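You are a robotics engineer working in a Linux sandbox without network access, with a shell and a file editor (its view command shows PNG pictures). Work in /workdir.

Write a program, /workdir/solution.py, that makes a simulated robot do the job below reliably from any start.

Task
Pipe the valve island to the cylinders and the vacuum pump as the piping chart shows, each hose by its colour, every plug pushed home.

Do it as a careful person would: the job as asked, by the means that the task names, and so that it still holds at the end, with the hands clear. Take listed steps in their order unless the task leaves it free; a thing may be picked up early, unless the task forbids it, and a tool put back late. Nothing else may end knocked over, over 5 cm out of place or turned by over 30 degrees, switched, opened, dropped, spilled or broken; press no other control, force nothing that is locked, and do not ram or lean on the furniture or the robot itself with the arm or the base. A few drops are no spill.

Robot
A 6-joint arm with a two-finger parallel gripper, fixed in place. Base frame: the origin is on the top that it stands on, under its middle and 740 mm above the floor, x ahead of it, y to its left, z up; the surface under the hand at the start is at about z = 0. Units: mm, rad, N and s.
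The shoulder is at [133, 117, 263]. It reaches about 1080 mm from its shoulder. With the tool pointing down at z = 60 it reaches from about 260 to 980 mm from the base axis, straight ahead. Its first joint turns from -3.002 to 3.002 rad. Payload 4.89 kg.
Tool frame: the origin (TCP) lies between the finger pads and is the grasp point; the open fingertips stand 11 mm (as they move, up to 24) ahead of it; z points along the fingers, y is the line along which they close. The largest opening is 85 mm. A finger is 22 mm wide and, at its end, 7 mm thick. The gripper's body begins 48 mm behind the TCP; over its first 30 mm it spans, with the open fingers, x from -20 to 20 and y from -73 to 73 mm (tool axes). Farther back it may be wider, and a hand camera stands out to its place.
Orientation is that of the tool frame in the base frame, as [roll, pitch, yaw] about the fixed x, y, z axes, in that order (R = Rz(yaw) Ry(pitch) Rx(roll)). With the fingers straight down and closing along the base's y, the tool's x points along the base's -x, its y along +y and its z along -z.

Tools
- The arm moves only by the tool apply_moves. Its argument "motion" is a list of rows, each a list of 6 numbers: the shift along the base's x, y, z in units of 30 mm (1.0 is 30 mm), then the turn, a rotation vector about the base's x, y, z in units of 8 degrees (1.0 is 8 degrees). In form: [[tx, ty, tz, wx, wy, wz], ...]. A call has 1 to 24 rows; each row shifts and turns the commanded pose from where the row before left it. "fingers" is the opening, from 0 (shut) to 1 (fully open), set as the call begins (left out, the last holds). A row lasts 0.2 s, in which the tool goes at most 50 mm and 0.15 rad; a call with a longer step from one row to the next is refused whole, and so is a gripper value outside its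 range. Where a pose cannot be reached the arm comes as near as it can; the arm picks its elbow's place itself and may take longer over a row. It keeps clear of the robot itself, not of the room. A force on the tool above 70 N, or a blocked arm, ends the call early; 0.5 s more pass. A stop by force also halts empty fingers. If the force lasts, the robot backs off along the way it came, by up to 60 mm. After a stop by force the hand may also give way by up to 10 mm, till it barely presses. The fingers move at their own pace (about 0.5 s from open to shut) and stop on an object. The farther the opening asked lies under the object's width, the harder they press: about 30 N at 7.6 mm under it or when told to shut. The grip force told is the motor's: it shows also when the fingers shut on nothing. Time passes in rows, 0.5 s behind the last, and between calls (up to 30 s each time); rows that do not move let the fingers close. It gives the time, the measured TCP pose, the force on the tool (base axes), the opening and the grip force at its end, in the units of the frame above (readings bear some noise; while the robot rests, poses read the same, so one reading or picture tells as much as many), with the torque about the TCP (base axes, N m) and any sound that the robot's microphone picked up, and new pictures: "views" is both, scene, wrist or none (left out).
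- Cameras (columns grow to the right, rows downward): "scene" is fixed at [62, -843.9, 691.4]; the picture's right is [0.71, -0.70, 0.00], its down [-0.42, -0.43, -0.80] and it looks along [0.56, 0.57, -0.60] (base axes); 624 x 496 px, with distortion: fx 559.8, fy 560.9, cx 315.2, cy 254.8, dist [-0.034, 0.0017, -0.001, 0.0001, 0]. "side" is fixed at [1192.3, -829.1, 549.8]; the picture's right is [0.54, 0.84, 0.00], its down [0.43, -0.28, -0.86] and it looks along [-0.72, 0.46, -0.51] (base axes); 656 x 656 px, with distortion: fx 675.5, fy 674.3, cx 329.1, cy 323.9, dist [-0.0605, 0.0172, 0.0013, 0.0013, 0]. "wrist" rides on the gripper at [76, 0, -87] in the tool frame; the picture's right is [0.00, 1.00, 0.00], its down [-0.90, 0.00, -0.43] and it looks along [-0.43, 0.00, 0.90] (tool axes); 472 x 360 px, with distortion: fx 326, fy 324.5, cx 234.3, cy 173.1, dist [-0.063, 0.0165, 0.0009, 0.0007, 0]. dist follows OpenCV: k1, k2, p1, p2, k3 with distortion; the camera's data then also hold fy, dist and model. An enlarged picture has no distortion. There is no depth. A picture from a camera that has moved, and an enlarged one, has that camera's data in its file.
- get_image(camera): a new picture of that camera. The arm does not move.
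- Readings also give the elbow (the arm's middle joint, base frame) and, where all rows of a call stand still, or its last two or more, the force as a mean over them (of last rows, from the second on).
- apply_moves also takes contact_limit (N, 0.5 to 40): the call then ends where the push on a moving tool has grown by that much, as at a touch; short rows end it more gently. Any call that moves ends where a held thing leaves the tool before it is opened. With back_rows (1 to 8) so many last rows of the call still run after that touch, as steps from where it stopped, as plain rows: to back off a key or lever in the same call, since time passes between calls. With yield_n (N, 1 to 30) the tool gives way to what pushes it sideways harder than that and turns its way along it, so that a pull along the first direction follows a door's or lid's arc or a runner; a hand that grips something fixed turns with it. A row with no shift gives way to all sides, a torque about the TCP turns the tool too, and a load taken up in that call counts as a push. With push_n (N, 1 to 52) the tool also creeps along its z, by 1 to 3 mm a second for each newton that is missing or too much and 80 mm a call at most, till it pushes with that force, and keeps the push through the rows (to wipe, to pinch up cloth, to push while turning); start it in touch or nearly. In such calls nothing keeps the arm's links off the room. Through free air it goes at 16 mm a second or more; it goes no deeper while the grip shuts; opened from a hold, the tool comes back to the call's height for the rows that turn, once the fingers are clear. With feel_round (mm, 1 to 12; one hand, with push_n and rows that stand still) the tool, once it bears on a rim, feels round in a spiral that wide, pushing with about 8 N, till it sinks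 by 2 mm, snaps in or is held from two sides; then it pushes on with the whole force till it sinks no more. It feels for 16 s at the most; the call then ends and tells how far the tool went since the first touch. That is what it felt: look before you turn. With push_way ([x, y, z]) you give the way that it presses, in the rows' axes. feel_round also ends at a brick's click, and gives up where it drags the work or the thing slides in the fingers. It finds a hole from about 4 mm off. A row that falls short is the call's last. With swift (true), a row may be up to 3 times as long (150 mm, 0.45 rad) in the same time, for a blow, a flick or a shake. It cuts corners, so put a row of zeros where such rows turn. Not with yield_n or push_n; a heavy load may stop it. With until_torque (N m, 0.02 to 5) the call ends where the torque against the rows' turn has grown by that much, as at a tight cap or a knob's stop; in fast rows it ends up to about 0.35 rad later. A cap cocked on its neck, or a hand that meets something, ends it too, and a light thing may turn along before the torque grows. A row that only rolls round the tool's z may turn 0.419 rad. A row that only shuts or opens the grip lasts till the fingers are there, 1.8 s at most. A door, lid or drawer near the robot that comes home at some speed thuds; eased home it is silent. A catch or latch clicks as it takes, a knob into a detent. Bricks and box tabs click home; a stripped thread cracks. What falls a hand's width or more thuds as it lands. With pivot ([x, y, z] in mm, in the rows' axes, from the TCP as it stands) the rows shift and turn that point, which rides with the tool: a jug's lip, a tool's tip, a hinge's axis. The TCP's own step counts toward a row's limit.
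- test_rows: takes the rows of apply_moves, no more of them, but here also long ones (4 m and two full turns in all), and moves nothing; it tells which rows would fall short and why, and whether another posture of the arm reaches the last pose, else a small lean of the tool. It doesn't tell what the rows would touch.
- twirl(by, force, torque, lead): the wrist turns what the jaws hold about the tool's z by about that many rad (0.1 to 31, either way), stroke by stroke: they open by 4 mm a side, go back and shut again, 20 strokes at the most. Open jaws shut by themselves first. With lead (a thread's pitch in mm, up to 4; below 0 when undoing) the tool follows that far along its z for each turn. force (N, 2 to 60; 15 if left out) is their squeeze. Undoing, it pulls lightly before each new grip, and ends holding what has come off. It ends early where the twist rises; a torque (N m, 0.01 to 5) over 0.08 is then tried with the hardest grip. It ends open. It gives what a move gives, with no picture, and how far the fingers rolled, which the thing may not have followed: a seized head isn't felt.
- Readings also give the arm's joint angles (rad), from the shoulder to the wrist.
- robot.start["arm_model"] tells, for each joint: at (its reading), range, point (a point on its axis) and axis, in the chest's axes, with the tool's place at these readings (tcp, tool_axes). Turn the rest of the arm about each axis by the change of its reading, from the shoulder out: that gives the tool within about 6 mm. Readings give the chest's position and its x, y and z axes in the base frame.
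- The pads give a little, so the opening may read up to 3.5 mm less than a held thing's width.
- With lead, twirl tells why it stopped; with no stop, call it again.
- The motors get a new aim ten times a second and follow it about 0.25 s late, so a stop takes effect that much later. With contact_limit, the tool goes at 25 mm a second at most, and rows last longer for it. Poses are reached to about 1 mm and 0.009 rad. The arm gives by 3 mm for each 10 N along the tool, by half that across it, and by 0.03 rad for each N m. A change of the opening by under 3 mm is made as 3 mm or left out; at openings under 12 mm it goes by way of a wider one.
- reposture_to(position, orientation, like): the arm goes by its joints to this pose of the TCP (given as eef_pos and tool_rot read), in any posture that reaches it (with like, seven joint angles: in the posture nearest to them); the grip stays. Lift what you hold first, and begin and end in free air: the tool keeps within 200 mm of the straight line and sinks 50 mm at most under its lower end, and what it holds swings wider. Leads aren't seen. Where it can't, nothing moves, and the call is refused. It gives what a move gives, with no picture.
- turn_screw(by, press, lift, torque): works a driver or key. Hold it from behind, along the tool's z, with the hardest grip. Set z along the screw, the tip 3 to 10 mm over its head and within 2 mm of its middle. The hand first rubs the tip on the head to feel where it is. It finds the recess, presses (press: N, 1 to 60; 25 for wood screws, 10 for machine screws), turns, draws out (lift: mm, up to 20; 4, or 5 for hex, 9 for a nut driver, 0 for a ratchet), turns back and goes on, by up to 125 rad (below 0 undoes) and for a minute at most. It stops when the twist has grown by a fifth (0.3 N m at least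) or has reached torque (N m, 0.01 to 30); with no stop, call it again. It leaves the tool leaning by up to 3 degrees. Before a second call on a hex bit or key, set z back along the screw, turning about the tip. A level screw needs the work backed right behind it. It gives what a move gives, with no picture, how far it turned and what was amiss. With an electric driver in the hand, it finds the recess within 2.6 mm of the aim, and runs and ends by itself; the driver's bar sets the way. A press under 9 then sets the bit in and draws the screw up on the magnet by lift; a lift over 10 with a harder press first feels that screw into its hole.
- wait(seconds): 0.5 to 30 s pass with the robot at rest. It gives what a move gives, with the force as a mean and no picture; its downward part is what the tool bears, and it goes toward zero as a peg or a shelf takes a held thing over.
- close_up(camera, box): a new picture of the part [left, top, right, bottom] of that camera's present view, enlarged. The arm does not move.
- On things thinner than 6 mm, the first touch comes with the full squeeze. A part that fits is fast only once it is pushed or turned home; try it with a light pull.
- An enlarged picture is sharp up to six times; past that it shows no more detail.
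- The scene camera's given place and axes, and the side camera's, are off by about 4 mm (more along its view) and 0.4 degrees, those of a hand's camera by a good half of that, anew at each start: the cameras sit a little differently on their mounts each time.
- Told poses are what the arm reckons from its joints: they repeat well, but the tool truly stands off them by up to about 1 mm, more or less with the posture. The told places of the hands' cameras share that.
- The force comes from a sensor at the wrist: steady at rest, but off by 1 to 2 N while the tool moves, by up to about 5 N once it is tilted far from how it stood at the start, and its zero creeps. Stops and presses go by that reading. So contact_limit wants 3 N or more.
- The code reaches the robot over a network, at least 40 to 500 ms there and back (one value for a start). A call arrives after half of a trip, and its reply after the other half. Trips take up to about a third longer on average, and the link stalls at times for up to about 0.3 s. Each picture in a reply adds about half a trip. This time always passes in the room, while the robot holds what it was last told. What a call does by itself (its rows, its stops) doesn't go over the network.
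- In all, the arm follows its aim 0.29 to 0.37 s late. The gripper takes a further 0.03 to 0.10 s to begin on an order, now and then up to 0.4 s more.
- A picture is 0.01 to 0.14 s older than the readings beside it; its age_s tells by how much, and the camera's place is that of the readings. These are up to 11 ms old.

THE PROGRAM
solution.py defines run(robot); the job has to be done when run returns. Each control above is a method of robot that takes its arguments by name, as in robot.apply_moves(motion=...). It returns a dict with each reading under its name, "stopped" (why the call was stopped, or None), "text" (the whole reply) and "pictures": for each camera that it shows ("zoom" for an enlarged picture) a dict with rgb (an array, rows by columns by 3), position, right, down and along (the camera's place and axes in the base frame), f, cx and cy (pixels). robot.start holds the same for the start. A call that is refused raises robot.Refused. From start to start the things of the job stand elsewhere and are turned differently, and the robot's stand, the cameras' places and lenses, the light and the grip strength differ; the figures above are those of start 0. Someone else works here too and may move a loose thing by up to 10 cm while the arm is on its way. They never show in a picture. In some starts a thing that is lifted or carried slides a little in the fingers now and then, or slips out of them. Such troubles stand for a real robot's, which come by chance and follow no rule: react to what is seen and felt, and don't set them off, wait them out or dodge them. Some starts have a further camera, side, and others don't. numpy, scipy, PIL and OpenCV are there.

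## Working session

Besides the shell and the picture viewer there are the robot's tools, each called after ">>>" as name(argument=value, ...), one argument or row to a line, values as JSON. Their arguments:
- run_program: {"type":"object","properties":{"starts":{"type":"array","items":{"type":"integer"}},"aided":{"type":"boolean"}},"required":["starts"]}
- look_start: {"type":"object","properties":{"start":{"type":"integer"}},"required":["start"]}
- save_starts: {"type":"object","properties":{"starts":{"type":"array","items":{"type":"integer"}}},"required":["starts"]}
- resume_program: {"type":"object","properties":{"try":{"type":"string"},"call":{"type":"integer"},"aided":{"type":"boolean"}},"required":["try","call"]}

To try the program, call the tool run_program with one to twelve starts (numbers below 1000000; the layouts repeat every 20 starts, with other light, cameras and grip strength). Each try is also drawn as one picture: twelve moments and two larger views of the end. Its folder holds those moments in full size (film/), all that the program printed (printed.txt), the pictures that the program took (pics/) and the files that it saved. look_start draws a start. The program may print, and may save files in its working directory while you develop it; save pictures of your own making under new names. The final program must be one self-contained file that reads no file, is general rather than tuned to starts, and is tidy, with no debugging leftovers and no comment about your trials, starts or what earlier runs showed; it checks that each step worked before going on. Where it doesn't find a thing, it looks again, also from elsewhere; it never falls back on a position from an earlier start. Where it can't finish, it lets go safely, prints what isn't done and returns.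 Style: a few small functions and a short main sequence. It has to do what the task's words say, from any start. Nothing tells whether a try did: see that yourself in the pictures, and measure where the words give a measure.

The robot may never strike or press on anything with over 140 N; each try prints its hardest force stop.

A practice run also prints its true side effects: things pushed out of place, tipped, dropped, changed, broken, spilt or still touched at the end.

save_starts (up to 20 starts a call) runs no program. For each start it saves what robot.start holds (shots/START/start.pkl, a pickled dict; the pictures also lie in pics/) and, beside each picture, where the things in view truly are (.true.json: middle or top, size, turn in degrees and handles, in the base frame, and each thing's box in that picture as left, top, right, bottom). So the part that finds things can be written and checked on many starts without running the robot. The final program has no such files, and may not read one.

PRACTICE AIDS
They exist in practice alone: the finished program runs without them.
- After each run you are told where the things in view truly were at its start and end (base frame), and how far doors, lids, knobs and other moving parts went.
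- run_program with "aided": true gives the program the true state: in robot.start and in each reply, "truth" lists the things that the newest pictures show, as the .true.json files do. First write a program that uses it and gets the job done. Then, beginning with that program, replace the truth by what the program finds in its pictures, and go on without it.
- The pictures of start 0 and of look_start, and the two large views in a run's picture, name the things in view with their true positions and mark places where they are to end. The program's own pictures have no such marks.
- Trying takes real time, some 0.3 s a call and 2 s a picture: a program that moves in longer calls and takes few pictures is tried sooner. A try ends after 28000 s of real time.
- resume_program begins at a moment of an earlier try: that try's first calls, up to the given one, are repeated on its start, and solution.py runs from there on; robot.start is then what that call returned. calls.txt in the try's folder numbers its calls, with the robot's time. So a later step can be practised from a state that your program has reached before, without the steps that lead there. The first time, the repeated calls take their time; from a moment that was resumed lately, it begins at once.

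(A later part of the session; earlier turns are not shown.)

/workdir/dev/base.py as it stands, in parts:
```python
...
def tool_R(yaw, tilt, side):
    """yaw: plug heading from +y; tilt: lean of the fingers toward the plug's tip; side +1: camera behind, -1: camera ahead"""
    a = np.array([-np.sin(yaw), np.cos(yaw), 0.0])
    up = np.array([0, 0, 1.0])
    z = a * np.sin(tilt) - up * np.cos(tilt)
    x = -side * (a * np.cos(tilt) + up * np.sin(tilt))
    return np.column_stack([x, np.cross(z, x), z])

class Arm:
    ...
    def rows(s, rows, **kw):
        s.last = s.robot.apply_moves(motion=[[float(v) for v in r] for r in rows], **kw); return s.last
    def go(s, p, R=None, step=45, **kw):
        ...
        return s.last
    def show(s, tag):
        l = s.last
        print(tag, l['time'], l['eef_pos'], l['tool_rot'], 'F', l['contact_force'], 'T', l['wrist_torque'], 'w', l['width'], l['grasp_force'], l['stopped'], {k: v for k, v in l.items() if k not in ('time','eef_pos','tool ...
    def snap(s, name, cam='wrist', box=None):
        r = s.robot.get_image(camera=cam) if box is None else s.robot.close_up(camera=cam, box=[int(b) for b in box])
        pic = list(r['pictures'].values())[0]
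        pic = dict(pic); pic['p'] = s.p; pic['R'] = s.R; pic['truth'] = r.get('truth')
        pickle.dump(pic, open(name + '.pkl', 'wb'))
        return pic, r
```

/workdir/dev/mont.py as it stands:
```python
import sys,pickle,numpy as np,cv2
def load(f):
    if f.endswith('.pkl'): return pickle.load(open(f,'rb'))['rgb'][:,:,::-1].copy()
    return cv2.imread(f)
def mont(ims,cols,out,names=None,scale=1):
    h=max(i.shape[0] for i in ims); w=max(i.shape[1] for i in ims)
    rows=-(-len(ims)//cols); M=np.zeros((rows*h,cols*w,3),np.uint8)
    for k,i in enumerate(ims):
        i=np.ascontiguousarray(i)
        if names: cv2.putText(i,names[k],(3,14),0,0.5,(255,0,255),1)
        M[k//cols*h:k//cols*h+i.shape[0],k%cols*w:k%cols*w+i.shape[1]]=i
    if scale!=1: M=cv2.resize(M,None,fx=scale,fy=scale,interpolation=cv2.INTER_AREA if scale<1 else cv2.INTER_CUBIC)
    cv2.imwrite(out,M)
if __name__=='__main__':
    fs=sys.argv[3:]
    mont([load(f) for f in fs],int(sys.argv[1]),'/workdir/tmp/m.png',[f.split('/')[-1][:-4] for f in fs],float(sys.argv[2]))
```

View /workdir/tmp/m.png

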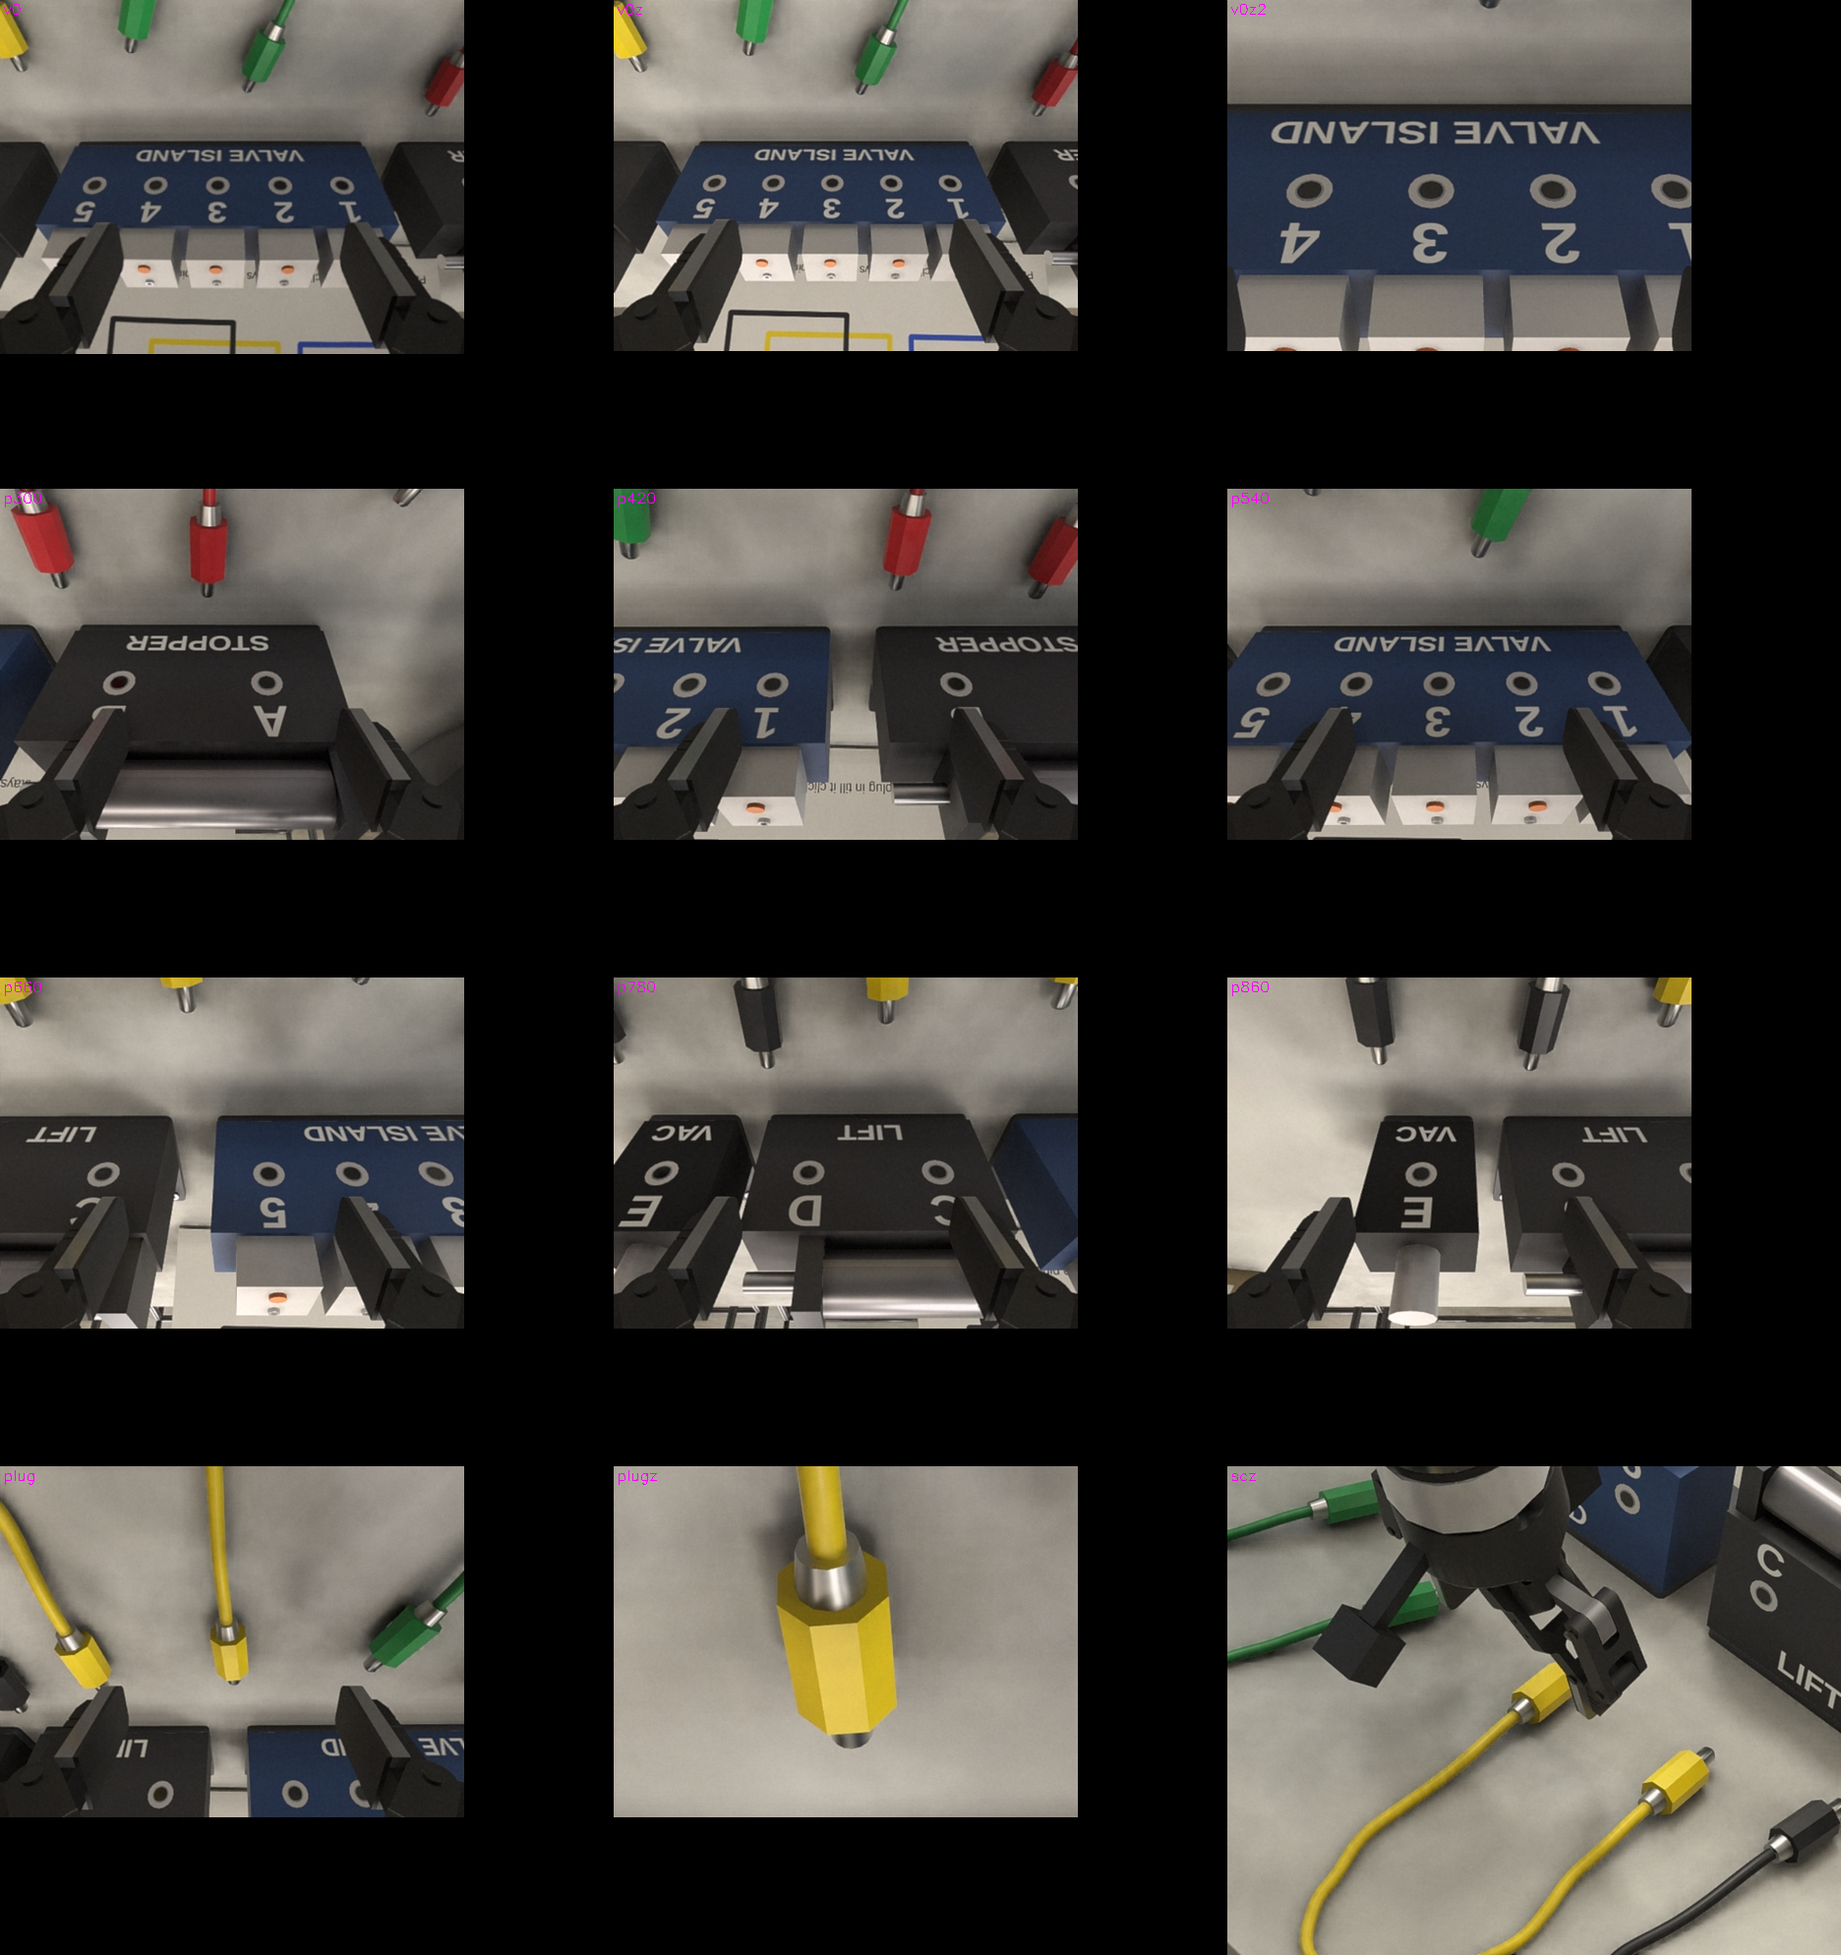

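```bash
cd /workdir && cat > dev/geo.py <<'EOF'
import pickle,numpy as np,cv2
def axes(p): return np.array([p['right'],p['down'],p['along']],float)
def K(p): return np.array([[p['f'],0,p['cx']],[0,p.get('fy',p['f']),p['cy']],[0,0,1]],float)
def D(p): return np.array(p.get('dist',np.zeros(5)),float)
def proj(p,X):
    c=(np.asarray(X,float).reshape(-1,3)-p['position'])@axes(p).T
    uv,_=cv2.projectPoints(c,np.zeros(3),np.zeros(3),K(p),D(p)); return uv.reshape(-1,2)
def ray(p,uv):
    n=cv2.undistortPoints(np.asarray(uv,float).reshape(-1,1,2),K(p),D(p)).reshape(-1,2)
    d=np.c_[n,np.ones(len(n))]@axes(p); return d/np.linalg.norm(d,axis=1)[:,None]
def hit(p,uv,val,ax=2):
    d=ray(p,uv); return p['position']+d*((val-p['position'][ax])/d[:,ax])[:,None]
def tri(obs):
    A=np.zeros((3,3));b=np.zeros(3)
    for p,uv in obs:
        d=ray(p,uv)[0]; M=np.eye(3)-np.outer(d,d); A+=M; b+=M@p['position']
    return np.linalg.solve(A,b)
def rings(p):
    g=p['rgb'].min(2); out=[]
    for t in (60,80,100):
        cs,h=cv2.findContours((g>t).astype(np.uint8),cv2.RETR_CCOMP,cv2.CHAIN_APPROX_NONE)
        for c,hh in zip(cs,h[0]):
            if hh[3]>=0 and len(c)>12:
                o=cs[hh[3]]; e=cv2.fitEllipse(o); ei=cv2.fitEllipse(c)
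                if np.hypot(e[0][0]-ei[0][0],e[0][1]-ei[0][1])<2 and abs(cv2.contourArea(o)/(np.pi/4*e[1][0]*e[1][1])-1)<.03 and e[1][0]>16:
                    if all(np.hypot(e[0][0]-q[0][0],e[0][1]-q[0][1])>5 for q in out): out.append(e)
    return out
EOF
cd runs/002_start1; python3 -c "
import sys; sys.path.append('/workdir/dev')
from geo import *
np.set_printoptions(precision=2,suppress=True)
P={n:pickle.load(open(n+'.pkl','rb')) for n in 'v0 v0z v0z2 p300 p420 p540 p660 p780 p860 plug plugz scz'.split()}
G=[]
for n,p in P.items():
    if n=='scz': continue
    print(n,p['f'],p['cx'],p['cy'],p['position'],p['R'].T@(p['position']-p['p']),p['R'].T@p['along'])
    for e in rings(p):
        X=hit(p,e[0],-150,1)[0]
        for g in G:
            if np.linalg.norm(g[0]-X)<18: g[1].append((p,e[0])); g[2].append(e); break
        else: G.append((X,[(p,e[0])],[e]))
for X,o,es in sorted(G,key=lambda g:g[0][0]):
    if len(o)>1:
        Y=tri(o); print(X,Y,len(o),[np.round(np.linalg.norm(proj(p,Y)-uv),1).item() for p,uv in o], [round(e[1][1]*((Y-p['position'])@p['along']).item()/p['f'],1) for (p,uv),e in zip(o,es)])
    else: print(X)
"

```

```text
v0 326.0 234.3 173.1 [ 540.4 -362.2  205.9] [ 76.78  -0.27 -88.17] [-0.43  0.    0.9 ]
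v0z 307.7 234.6 172.0 [ 540.4 -362.2  206.3] [ 76.64  -0.27 -88.55] [-0.43  0.    0.9 ]
v0z2 635.7 232.7 164.9 [ 540.4 -362.1  206.4] [ 76.51  -0.27 -88.61] [-0.43  0.    0.9 ]
p300 307.7 234.6 172.0 [ 298.9 -316.6  157.1] [ 76.7   -0.32 -88.67] [-0.43  0.    0.9 ]
p420 307.7 234.6 172.0 [ 421.4 -318.   156.9] [ 76.9    0.18 -88.43] [-0.43 -0.    0.9 ]
p540 307.7 234.6 172.0 [ 540.1 -317.3  157.5] [ 77.03   0.28 -88.68] [-0.43 -0.    0.9 ]
p660 307.7 234.6 172.0 [ 659.5 -317.5  156.3] [ 76.78  -0.04 -88.17] [-0.43 -0.    0.9 ]
p780 307.7 234.6 172.0 [ 779.7 -317.   157. ] [ 77.12   0.13 -88.4 ] [-0.43  0.    0.9 ]
p860 307.7 234.6 172.0 [ 860.1 -317.9  156.6] [ 77.02  -0.25 -88.68] [-0.43  0.    0.9 ]
plug 307.7 234.6 172.0 [ 681.2 -408.9  117.6] [ 77.07   0.22 -88.5 ] [-0.43  0.    0.9 ]
plugz 961.6 231.0 128.2 [ 681.4 -408.8  117.6] [ 76.98   0.02 -88.46] [-0.43  0.    0.9 ]
[ 273.44 -150.     17.85]
[ 340.07 -150.     17.79]
[ 378.93 -150.     18.35]
[ 440.58 -150.     15.3 ] [ 460.21 -191.28   52.34] 4 [0.3, 0.2, 1.0, 0.0] [17.3, 18.2, 15.8, 18.6]
[ 472.02 -150.     18.47]
[ 496.37 -150.     15.65] [ 504.45 -189.42   50.98] 4 [0.1, 0.1, 0.4, 0.1] [17.0, 17.5, 17.3, 17.5]
[ 531.1 -150.    18.8] [ 524.29 -160.52   27.27] 2 [0.2, 0.3] [23.4, 24.9]
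[ 551.74 -150.     15.89] [ 549.52 -191.91   53.37] 4 [0.1, 0.1, 0.5, 0.3] [16.8, 17.0, 16.8, 16.7]
[ 574.66 -150.     18.64]
[ 607.22 -150.     16.2 ] [ 594.   -191.73   53.45] 4 [0.1, 0.2, 0.5, 0.1] [17.1, 17.4, 17.2, 17.7]
[ 631.35 -150.     39.5 ]
[ 633.92 -150.     18.97]
[ 662.32 -150.     16.52] [ 638.75 -191.08   53.12] 2 [0.1, 0.1] [17.8, 19.4]
[ 713.8  -150.     18.36]
[ 737.98 -150.     39.67]
[ 751.92 -150.     19.58]
[ 780.73 -150.     18.75]
[ 806.02 -150.     18.8 ]
[ 885.97 -150.     19.24]
[ 910.99 -150.     19.3 ]
```

```bash
cd /workdir/runs/002_start1; python3 -c "
import sys; sys.path.append('/workdir/dev')
from geo import *
np.set_printoptions(precision=2,suppress=True)
P={n:pickle.load(open(n+'.pkl','rb')) for n in 'v0z v0z2 p300 p420 p540 p660 p780 p860 plug'.split()}
G=[]
for n,p in P.items():
    for e in rings(p):
        X=hit(p,e[0],-191.5,1)[0]
        for g in G:
            if np.linalg.norm(g[0]-X)<18: g[1].append((p,e[0])); g[2].append(e); break
        else: G.append((X,[(p,e[0])],[e]))
for X,o,es in sorted(G,key=lambda g:g[0][0]):
    print(X, tri(o) if len(o)>1 else '',len(o))
xs=np.arange(230,910,.4); zs=np.arange(140,-10,-.4)
XX,ZZ=np.meshgrid(xs,zs); W=np.stack([XX,XX*0-191.5,ZZ],-1)
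out=np.zeros(XX.shape+(3,),np.uint8); best=np.full(XX.shape,1e9)
for n,p in P.items():
    if n[0]!='p' or n=='plug': continue
    uv=proj(p,W).reshape(XX.shape+(2,)).astype(np.float32)
    im=cv2.remap(p['rgb'],uv[...,0],uv[...,1],cv2.INTER_LINEAR); d=abs(XX-p['position'][0]); m=d<best; out[m]=im[m]; best[m]=d[m]
for x in range(240,910,20): cv2.putText(out,str(x),(int((x-230)/.4),372),0,.35,(255,0,0),1); cv2.line(out,(int((x-230)/.4),350),(int((x-230)/.4),375),(255,0,0))
for z in range(0,140,10): cv2.putText(out,str(z),(12,int((140-z)/.4)+4),0,.35,(255,0,0),1); cv2.line(out,(0,int((140-z)/.4)),(10,int((140-z)/.4)),(255,0,0))
cv2.imwrite('/workdir/tmp/m.png',out[:,:,::-1])
"

```

```text
[ 279.79 -191.5    52.54]  1
[ 358.99 -191.5    52.92] [ 359.66 -190.29   51.53] 2
[ 460.14 -191.5    52.49] [ 459.88 -190.51   51.7 ] 4
[ 504.85 -191.5    52.7 ] [ 504.68 -190.52   51.99] 4
[ 549.53 -191.5    52.86] [ 549.65 -189.92   51.52] 4
[ 594.08 -191.5    53.09] [ 594.76 -189.6    51.47] 4
[ 638.46 -191.5    53.4 ] [ 639.61 -190.05   51.83] 3
[ 729.03 -191.5    53.46] [ 729.58 -190.01   51.85] 3
[ 799.48 -191.5    53.15] [ 799.72 -190.08   51.81] 2
[ 878.36 -191.5    53.52] [ 879.85 -189.69   51.87] 2
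```

View /workdir/tmp/m.png

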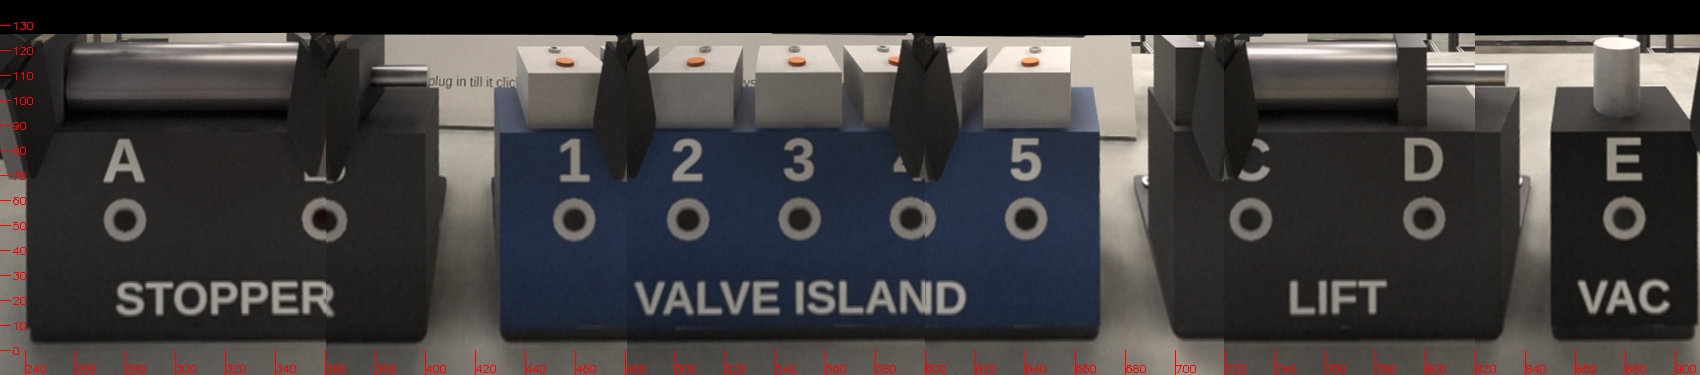

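```bash
cd /workdir && sed -i "s/, {k: v for k, v in l.items() if k not in.*$/, {k: v for k, v in l.items() if k not in ('time','eef_pos','tool_rot','contact_force','wrist_torque','width','grasp_force','stopped','text','pictures','truth','elbow','chest position','chest axes','arm_model') and 'joint' not in k})/" dev/base.py && cat dev/base.py > solution.py; cat >> solution.py <<'EOF'

def plugs(r, col):
    return [(t['centre'], t['yaw'], t['tilt']) for t in (r['truth']['things'] if isinstance(r['truth'], dict) else r['truth']) if t['name'] == col + ' hose plug']

def run(robot):
    a = Arm(robot)
    T = np.radians(30)
    a.go([600, -280, 380])
    yaw = np.radians(5); h = np.array([-np.sin(yaw), np.cos(yaw), 0])
    R = tool_R(yaw, T, -1)
    g = np.array([682, -286, 27.]) - 8.1 * h
    a.go(g + [0, 0, 50], R, fingers=0.45); a.go(g + [0, 0, 50], R); a.show('hover')
    a.snap('hover')
    a.go(g, R, step=15); a.go(g, R); a.show('down')
    a.snap('down', box=[136, 120, 336, 270])
    a.rows([[0] * 6] * 2, fingers=0); a.show('grip')
    a.snap('grip', box=[136, 120, 336, 270])
    a.go(g + [0, 0, 50], R); a.show('lift')
    pic, r = a.snap('lift', box=[136, 120, 336, 270]); print(plugs(r, 'yellow'))
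    R = tool_R(0, T, -1)
    port = np.array([549.6, -190, 51])
    home = port + [0, -14 - 6.6, 17.5]
    a.go(home + [0, -55, 0], R); a.go(home + [0, -55, 0], R); a.show('pre')
    pic, r = a.snap('pre'); print(plugs(r, 'yellow'))
    a.snap('prez', box=[136, 120, 336, 270])
    a.go(home + [0, -20, 0], R); a.go(home + [0, -20, 0], R); a.show('pre2')
    pic, r = a.snap('pre2'); print(plugs(r, 'yellow'))
    for i in range(14):
        a.rows([[0, 2 / 30, 0, 0, 0, 0]]); a.show('in')
        if abs(a.last['contact_force'][1]) > 32: break
    pic, r = a.snap('in'); print(plugs(r, 'yellow'))
    a.snap('scz', 'scene', box=[340, 220, 460, 320])
    a.snap('sdz', 'side', box=[230, 230, 430, 430])
EOF
```

```text
(no output)
```

>>> run_program(
  starts=[1],
  aided=true,
)

```text
start 1: the program ran to its end; ended at 34 s after 35 calls; force stops 0; side effects: al yellow a is still touched; picture: runs/003_start1/film.png
truly, at the start (base frame, mm): blue air hose middle [189.0, -409.0, 4.0]; blue hose plug middle [212.0, -289.0, 9.0], turned -30.0 degrees; blue hose plug middle [281.0, -329.0, 9.0], turned -30.0 degrees; red air hose middle [343.0, -362.0, 4.0]; red hose plug middle [311.0, -244.0, 9.0], turned -4.0 degrees; red hose plug middle [391.0, -249.0, 9.0], turned -4.0 degrees; green air hose middle [516.0, -389.0, 4.0]; green hose plug middle [521.0, -267.0, 9.0], turned -21.0 degrees; green hose plug middle [596.0, -296.0, 9.0], turned -21.0 degrees; yellow air hose middle [731.0, -398.0, 4.0]; yellow hose plug middle [682.0, -286.0, 9.0], turned 5.0 degrees; yellow hose plug middle [762.0, -279.0, 9.0], turned 5.0 degrees; black air hose middle [856.0, -373.0, 4.0]; black hose plug middle [821.0, -256.0, 9.0], turned -2.0 degrees;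 black hose plug middle [901.0, -259.0, 9.0], turned -2.0 degrees; piping chart middle [509.0, 56.0, 133.0], turned -4.0 degrees
truly, at the end (base frame, mm): blue air hose middle [189.0, -409.0, 4.0]; blue hose plug middle [212.0, -289.0, 9.0], turned -30.0 degrees; blue hose plug middle [281.0, -329.0, 9.0], turned -30.0 degrees; red air hose middle [343.0, -362.0, 4.0]; red hose plug middle [311.0, -244.0, 9.0], turned -4.0 degrees; red hose plug middle [391.0, -249.0, 9.0], turned -4.0 degrees; green air hose middle [516.0, -389.0, 4.0]; green hose plug middle [521.0, -267.0, 9.0], turned -21.0 degrees; green hose plug middle [596.0, -296.0, 9.0], turned -21.0 degrees; yellow air hose middle [595.0, -342.0, 18.0]; yellow hose plug middle [550.0, -203.0, 50.0], turned 0.0 degrees; yellow hose plug middle [730.0, -287.0, 10.0], turned -46.0 degrees; black air hose middle [856.0, -373.0, 4.0]; black hose plug middle [821.0, -256.0, 9.0], turned -2.0 degrees; black hose plug middle [901.0, -259.0, 9.0], turned -2.0 degrees; piping chart middle [509.0, 56.0, 133.0], turned -4.0 degrees
.0 None {}
down 9.4 [683.2, -293.4, 27.7] [-3.14, -0.516, 1.658] F [0.4, -0.3, 0.6] T [-0.03, 0.05, 0.04] w 38.8 0.0 None {}
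grip 11.1 [683.2, -293.5, 27.8] [-3.14, -0.516, 1.658] F [0.0, -0.6, 0.5] T [0.0, 0.0, 0.0] w 18.8 37.8 None {'mean force': [0.21, -0.36, 0.8]}
lift 12.5 [682.4, -294.3, 76.4] [3.14, -0.526, 1.658] F [0.6, -0.6, 0.0] T [0.04, 0.07, 0.04] w 18.8 37.9 None {}
[([682.0, -286.0, 58.0], 4.0, 91), ([764.0, -279.0, 9.0], 5.0, 90)]
pre 15.4 [549.9, -266.0, 68.8] [-3.138, -0.518, 1.569] F [1.2, -0.8, 0.3] T [0.04, 0.13, 0.08] w 18.8 37.8 None {}
[([550.0, -258.0, 51.0], 0.0, 90), ([732.0, -288.0, 10.0], -35.0, 90)]
pre2 18.0 [549.2, -231.0, 68.0] [3.138, -0.524, 1.573] F [0.4, -0.1, -0.2] T [-0.01, 0.05, 0.02] w 18.8 37.7 None {}
[([549.0, -223.0, 50.0], 0.0, 90), ([730.0, -288.0, 10.0], -42.0, 90)]
in 19.2 [549.5, -228.9, 67.7] [3.138, -0.524, 1.573] F [0.6, -0.5, 0.2] T [0.0, 0.06, 0.04] w 18.8 37.6 None {}
in 20.3 [549.5, -227.3, 67.8] [3.138, -0.524, 1.573] F [0.6, -0.6, -0.4] T [0.05, 0.06, 0.04] w 18.8 37.7 None {}
in 21.3 [549.2, -224.8, 68.3] [3.138, -0.524, 1.573] F [0.3, -0.5, -0.1] T [0.03, 0.04, 0.02] w 18.8 37.9 None {}
in 22.3 [549.7, -222.8, 68.5] [3.138, -0.524, 1.573] F [0.3, -0.6, -0.1] T [0.03, 0.02, 0.02] w 18.8 37.7 None {}
in 23.3 [549.6, -221.4, 68.3] [3.138, -0.524, 1.573] F [0.7, -0.8, 0.3] T [0.02, 0.08, 0.04] w 18.8 37.6 None {}
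in 24.4 [549.9, -219.9, 68.2] [3.136, -0.519, 1.573] F [1.5, -3.3, -1.3] T [-0.08, 0.04, 0.01] w 18.8 37.4 None {}
in 25.6 [550.0, -219.0, 68.1] [3.138, -0.519, 1.573] F [0.9, -5.0, -1.2] T [-0.16, 0.03, 0.01] w 18.8 37.8 None {}
in 26.6 [550.0, -218.0, 68.5] [3.136, -0.515, 1.573] F [1.2, -7.7, -2.3] T [-0.19, 0.06, 0.04] w 18.8 37.6 None {}
in 27.6 [550.1, -215.6, 68.1] [3.136, -0.517, 1.572] F [0.7, -6.7, -2.0] T [-0.06, 0.03, 0.02] w 18.8 37.8 None {}
in 28.7 [550.0, -215.0, 68.2] [3.136, -0.511, 1.573] F [1.1, -10.1, -2.9] T [-0.15, 0.03, 0.0] w 18.8 37.2 None {}
in 29.7 [550.0, -214.1, 68.5] [3.135, -0.508, 1.573] F [2.3, -14.3, -3.5] T [-0.25, 0.08, 0.01] w 18.8 37.9 None {}
in 30.7 [549.8, -213.5, 68.5] [3.135, -0.505, 1.573] F [2.5, -17.5, -4.0] T [-0.38, 0.04, -0.01] w 18.8 38.5 None {}
in 31.7 [550.0, -211.1, 68.5] [3.136, -0.506, 1.573] F [3.2, -17.8, -5.3] T [-0.25, 0.08, 0.0] w 18.8 37.7 None {}
in 32.8 [550.0, -211.0, 68.6] [3.134, -0.503, 1.572] F [2.4, -23.3, -5.9] T [-0.41, 0.0, 0.0] w 18.8 38.2 None {}
[([550.0, -203.0, 50.0], 0.0, 89), ([730.0, -287.0, 10.0], -46.0, 90)]
```

```bash
cd /workdir/runs; cd $(ls -t | head -1); pwd; cat printed.txt; python3 ../../dev/mont.py 4 0.8 hover.pkl down.pkl grip.pkl lift.pkl pre.pkl prez.pkl pre2.pkl in.pkl; cp /workdir/tmp/m.png /workdir/tmp/m2.png;  python3 ../../dev/mont.py 2 0.7 scz.pkl sdz.pkl
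```

```text
/workdir/runs/003_start1
hover 6.6 [682.3, -294.2, 77.0] [3.135, -0.522, 1.662] F [0.3, -0.1, 0.7] T [-0.06, 0.05, 0.01] w 38.8 0.0 None {}
down 9.4 [683.2, -293.4, 27.7] [-3.14, -0.516, 1.658] F [0.4, -0.3, 0.6] T [-0.03, 0.05, 0.04] w 38.8 0.0 None {}
grip 11.1 [683.2, -293.5, 27.8] [-3.14, -0.516, 1.658] F [0.0, -0.6, 0.5] T [0.0, 0.0, 0.0] w 18.8 37.8 None {'mean force': [0.21, -0.36, 0.8]}
lift 12.5 [682.4, -294.3, 76.4] [3.14, -0.526, 1.658] F [0.6, -0.6, 0.0] T [0.04, 0.07, 0.04] w 18.8 37.9 None {}
[([682.0, -286.0, 58.0], 4.0, 91), ([764.0, -279.0, 9.0], 5.0, 90)]
pre 15.4 [549.9, -266.0, 68.8] [-3.138, -0.518, 1.569] F [1.2, -0.8, 0.3] T [0.04, 0.13, 0.08] w 18.8 37.8 None {}
[([550.0, -258.0, 51.0], 0.0, 90), ([732.0, -288.0, 10.0], -35.0, 90)]
pre2 18.0 [549.2, -231.0, 68.0] [3.138, -0.524, 1.573] F [0.4, -0.1, -0.2] T [-0.01, 0.05, 0.02] w 18.8 37.7 None {}
[([549.0, -223.0, 50.0], 0.0, 90), ([730.0, -288.0, 10.0], -42.0, 90)]
in 19.2 [549.5, -228.9, 67.7] [3.138, -0.524, 1.573] F [0.6, -0.5, 0.2] T [0.0, 0.06, 0.04] w 18.8 37.6 None {}
in 20.3 [549.5, -227.3, 67.8] [3.138, -0.524, 1.573] F [0.6, -0.6, -0.4] T [0.05, 0.06, 0.04] w 18.8 37.7 None {}
in 21.3 [549.2, -224.8, 68.3] [3.138, -0.524, 1.573] F [0.3, -0.5, -0.1] T [0.03, 0.04, 0.02] w 18.8 37.9 None {}
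in 22.3 [549.7, -222.8, 68.5] [3.138, -0.524, 1.573] F [0.3, -0.6, -0.1] T [0.03, 0.02, 0.02] w 18.8 37.7 None {}
in 23.3 [549.6, -221.4, 68.3] [3.138, -0.524, 1.573] F [0.7, -0.8, 0.3] T [0.02, 0.08, 0.04] w 18.8 37.6 None {}
in 24.4 [549.9, -219.9, 68.2] [3.136, -0.519, 1.573] F [1.5, -3.3, -1.3] T [-0.08, 0.04, 0.01] w 18.8 37.4 None {}
in 25.6 [550.0, -219.0, 68.1] [3.138, -0.519, 1.573] F [0.9, -5.0, -1.2] T [-0.16, 0.03, 0.01] w 18.8 37.8 None {}
in 26.6 [550.0, -218.0, 68.5] [3.136, -0.515, 1.573] F [1.2, -7.7, -2.3] T [-0.19, 0.06, 0.04] w 18.8 37.6 None {}
in 27.6 [550.1, -215.6, 68.1] [3.136, -0.517, 1.572] F [0.7, -6.7, -2.0] T [-0.06, 0.03, 0.02] w 18.8 37.8 None {}
in 28.7 [550.0, -215.0, 68.2] [3.136, -0.511, 1.573] F [1.1, -10.1, -2.9] T [-0.15, 0.03, 0.0] w 18.8 37.2 None {}
in 29.7 [550.0, -214.1, 68.5] [3.135, -0.508, 1.573] F [2.3, -14.3, -3.5] T [-0.25, 0.08, 0.01] w 18.8 37.9 None {}
in 30.7 [549.8, -213.5, 68.5] [3.135, -0.505, 1.573] F [2.5, -17.5, -4.0] T [-0.38, 0.04, -0.01] w 18.8 38.5 None {}
in 31.7 [550.0, -211.1, 68.5] [3.136, -0.506, 1.573] F [3.2, -17.8, -5.3] T [-0.25, 0.08, 0.0] w 18.8 37.7 None {}
in 32.8 [550.0, -211.0, 68.6] [3.134, -0.503, 1.572] F [2.4, -23.3, -5.9] T [-0.41, 0.0, 0.0] w 18.8 38.2 None {}
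[([550.0, -203.0, 50.0], 0.0, 89), ([730.0, -287.0, 10.0], -46.0, 90)]
```

View /workdir/tmp/m2.png

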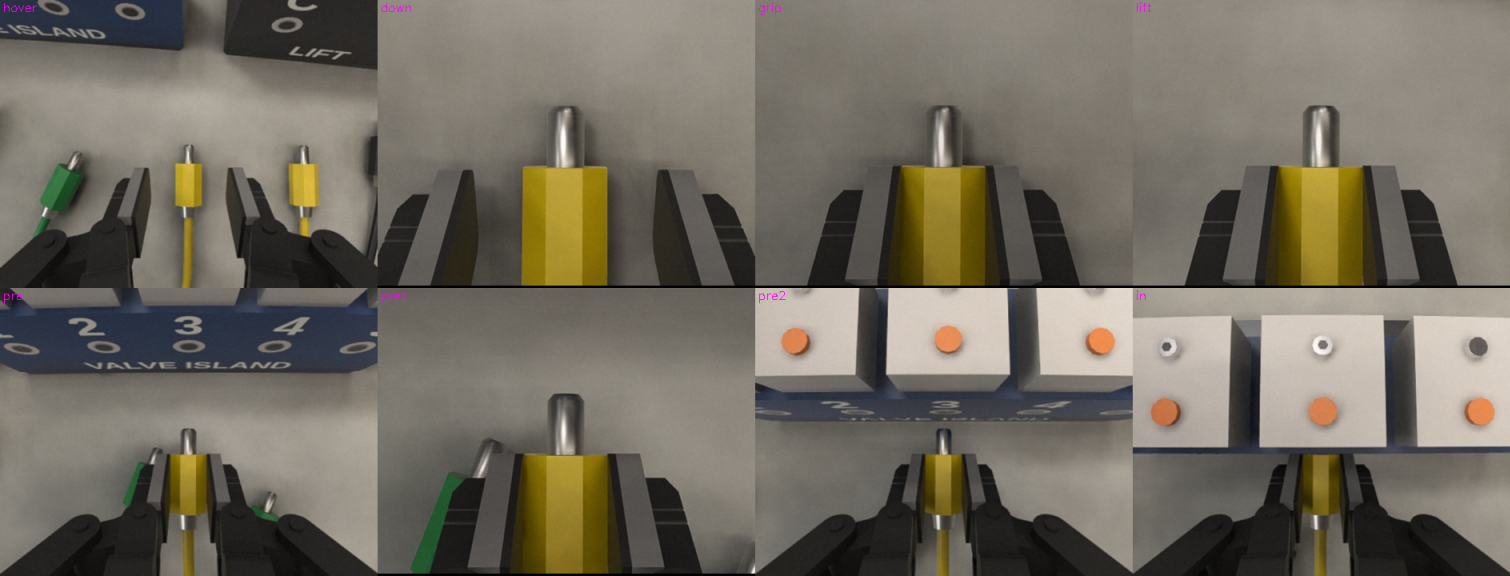

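View /workdir/tmp/m.png

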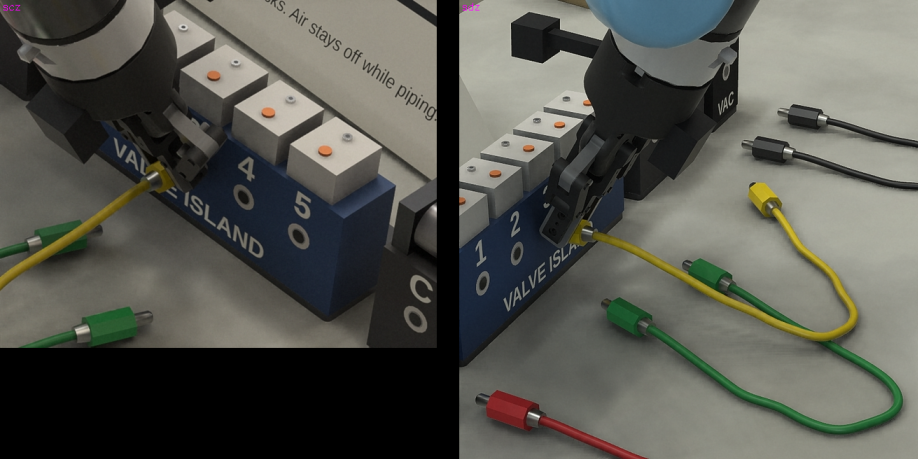

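```bash
cd /workdir && python3 - <<'EOF'
s=open('dev/base.py').read()
i=s.index("    def show"); j=s.index("    def snap")
s=s[:i]+'''    def show(s, tag):
        l = s.last
        known = ('time','eef_pos','tool_rot','contact_force','wrist_torque','width','grasp_force','stopped','text','pictures','truth','elbow','chest position','chest axes','arm_model')
        log(tag, l['eef_pos'], l['tool_rot'][1], 'F', l['contact_force'], 'w', l['width'], l['stopped'] or '', {k: v for k, v in l.items() if k not in known and 'joint' not in k} or '')
'''+s[j:]+'''
def log(*a):
    with open('log.txt', 'a') as f: print(*a, file=f)

def plugs(r, col):
    return [(t['centre'], t['yaw'], t['tilt']) for t in (r['truth']['things'] if isinstance(r['truth'], dict) else r['truth']) if t['name'] == col + ' hose plug']
'''
open('dev/base.py','w').write(s)
EOF
cat dev/base.py > solution.py; cat >> solution.py <<'EOF'

def run(robot):
    a = Arm(robot)
    T = np.radians(30)
    a.go([600, -280, 380])
    jobs = [('yellow', [682, -286], 5, [549.6, -190, 51], 0, 0), ('green', [521, -267], -21, [594.6, -190, 51], 1.5, 0), ('red', [391, -249], -4, [459.6, -190, 51], 0, 2.5), ('black', [821, -256], -2, [879.6, -190, 51], -3.5, 0)]
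    for col, xy, yaw, port, dx, dz in jobs:
        a.go([xy[0], xy[1], 130], tool_R(0, T, -1), fingers=0.45)
        pic, r = a.snap('hover' + col)
        c, yaw, _ = min(plugs(r, col), key=lambda p: np.hypot(p[0][0] - xy[0], p[0][1] - xy[1]))
        yaw = np.radians(yaw); h = np.array([-np.sin(yaw), np.cos(yaw), 0])
        R = tool_R(yaw, T, -1)
        g = np.array([c[0], c[1], 27.]) - 12 * h
        a.go(g + [0, 0, 30], R)
        a.go(g - [0, 0, 8], R, contact_limit=4); a.show('table')
        a.go(g, R); a.show('down')
        a.snap('down' + col, box=[156, 170, 316, 320])
        a.rows([[0] * 6] * 1, fingers=0); a.show('grip')
        a.go(g + [0, 0, 70], R)
        R = tool_R(0, T, -1)
        home = np.array(port) + [dx, -24.5, 17.5 + dz]
        a.go(home + [0, -40, 30], R)
        a.go(home + [0, -18, 0], R); a.show('pre2')
        pic, r = a.snap('pre2'); log(plugs(r, col))
        for i in range(14):
            a.rows([[0, 3 / 30, 0, 0, 0, 0]]); a.show('in')
            if abs(a.last['contact_force'][1]) > 40: break
        pic, r = a.snap('in' + col); log(plugs(r, col))
        a.rows([[0, -8 / 30, 0, 0, 0, 0]]); a.show('back')
        a.rows([[0] * 6] * 1, fingers=0.35); a.show('open')
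        a.go(a.p + [0, -20, 50]); 
        pic, r = a.snap('out' + col); log(plugs(r, col))
    a.go([600, -400, 200], tool_R(0, 0, -1))
    for k, yaw in enumerate((0, 45, 90)):
        a.go([600, -400, 150], tool_R(np.radians(yaw), 0, -1))
        for cam in ('scene', 'side'):
            p = robot.start['pictures'][cam]
            c = np.array([p['right'], p['down'], p['along']]) @ (a.p + [0, 0, 80] - p['position'])
            u, v, s = p['cx'] + p['f'] * c[0] / c[2], p['cy'] + p['f'] * c[1] / c[2], p['f'] * 125 / c[2]
            a.snap('hand%s%d' % (cam, k), cam, [u - s, v - s, u + s, v + s])
EOF
```

```text
(no output)
```

>>> run_program(
  starts=[1],
  aided=true,
)

```text
start 1: the program ran to its end; ended at 123 s after 116 calls; force stops 0; side effects: none; picture: runs/004_start1/film.png
truly, at the start (base frame, mm): blue air hose middle [189.0, -409.0, 4.0]; blue hose plug middle [212.0, -289.0, 9.0], turned -30.0 degrees; blue hose plug middle [281.0, -329.0, 9.0], turned -30.0 degrees; red air hose middle [343.0, -362.0, 4.0]; red hose plug middle [311.0, -244.0, 9.0], turned -4.0 degrees; red hose plug middle [391.0, -249.0, 9.0], turned -4.0 degrees; green air hose middle [516.0, -389.0, 4.0]; green hose plug middle [521.0, -267.0, 9.0], turned -21.0 degrees; green hose plug middle [596.0, -296.0, 9.0], turned -21.0 degrees; yellow air hose middle [731.0, -398.0, 4.0]; yellow hose plug middle [682.0, -286.0, 9.0], turned 5.0 degrees; yellow hose plug middle [762.0, -279.0, 9.0], turned 5.0 degrees; black air hose middle [856.0, -373.0, 4.0]; black hose plug middle [821.0, -256.0, 9.0], turned -2.0 degrees; black hose plug middle [901.0, -259.0, 9.0], turned -2.0 degrees; piping chart middle [509.0, 56.0, 133.0], turned -4.0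 degrees
truly, at the end (base frame, mm): blue air hose middle [189.0, -409.0, 4.0]; blue hose plug middle [212.0, -289.0, 9.0], turned -30.0 degrees; blue hose plug middle [281.0, -329.0, 9.0], turned -30.0 degrees; red air hose middle [410.0, -339.0, 4.0]; red hose plug middle [317.0, -240.0, 10.0], turned 24.0 degrees; red hose plug middle [456.0, -215.0, 10.0], turned 0.0 degrees; green air hose middle [600.0, -336.0, 21.0]; green hose plug middle [595.0, -202.0, 50.0], turned 0.0 degrees; green hose plug middle [678.0, -254.0, 10.0], turned -19.0 degrees; yellow air hose middle [598.0, -337.0, 18.0]; yellow hose plug middle [550.0, -202.0, 49.0], turned 0.0 degrees; yellow hose plug middle [733.0, -278.0, 10.0], turned -48.0 degrees; black air hose middle [897.0, -334.0, 4.0]; black hose plug middle [874.0, -217.0, 10.0], turned -7.0 degrees; black hose plug middle [917.0, -220.0, 10.0], turned 10.0 degrees
```

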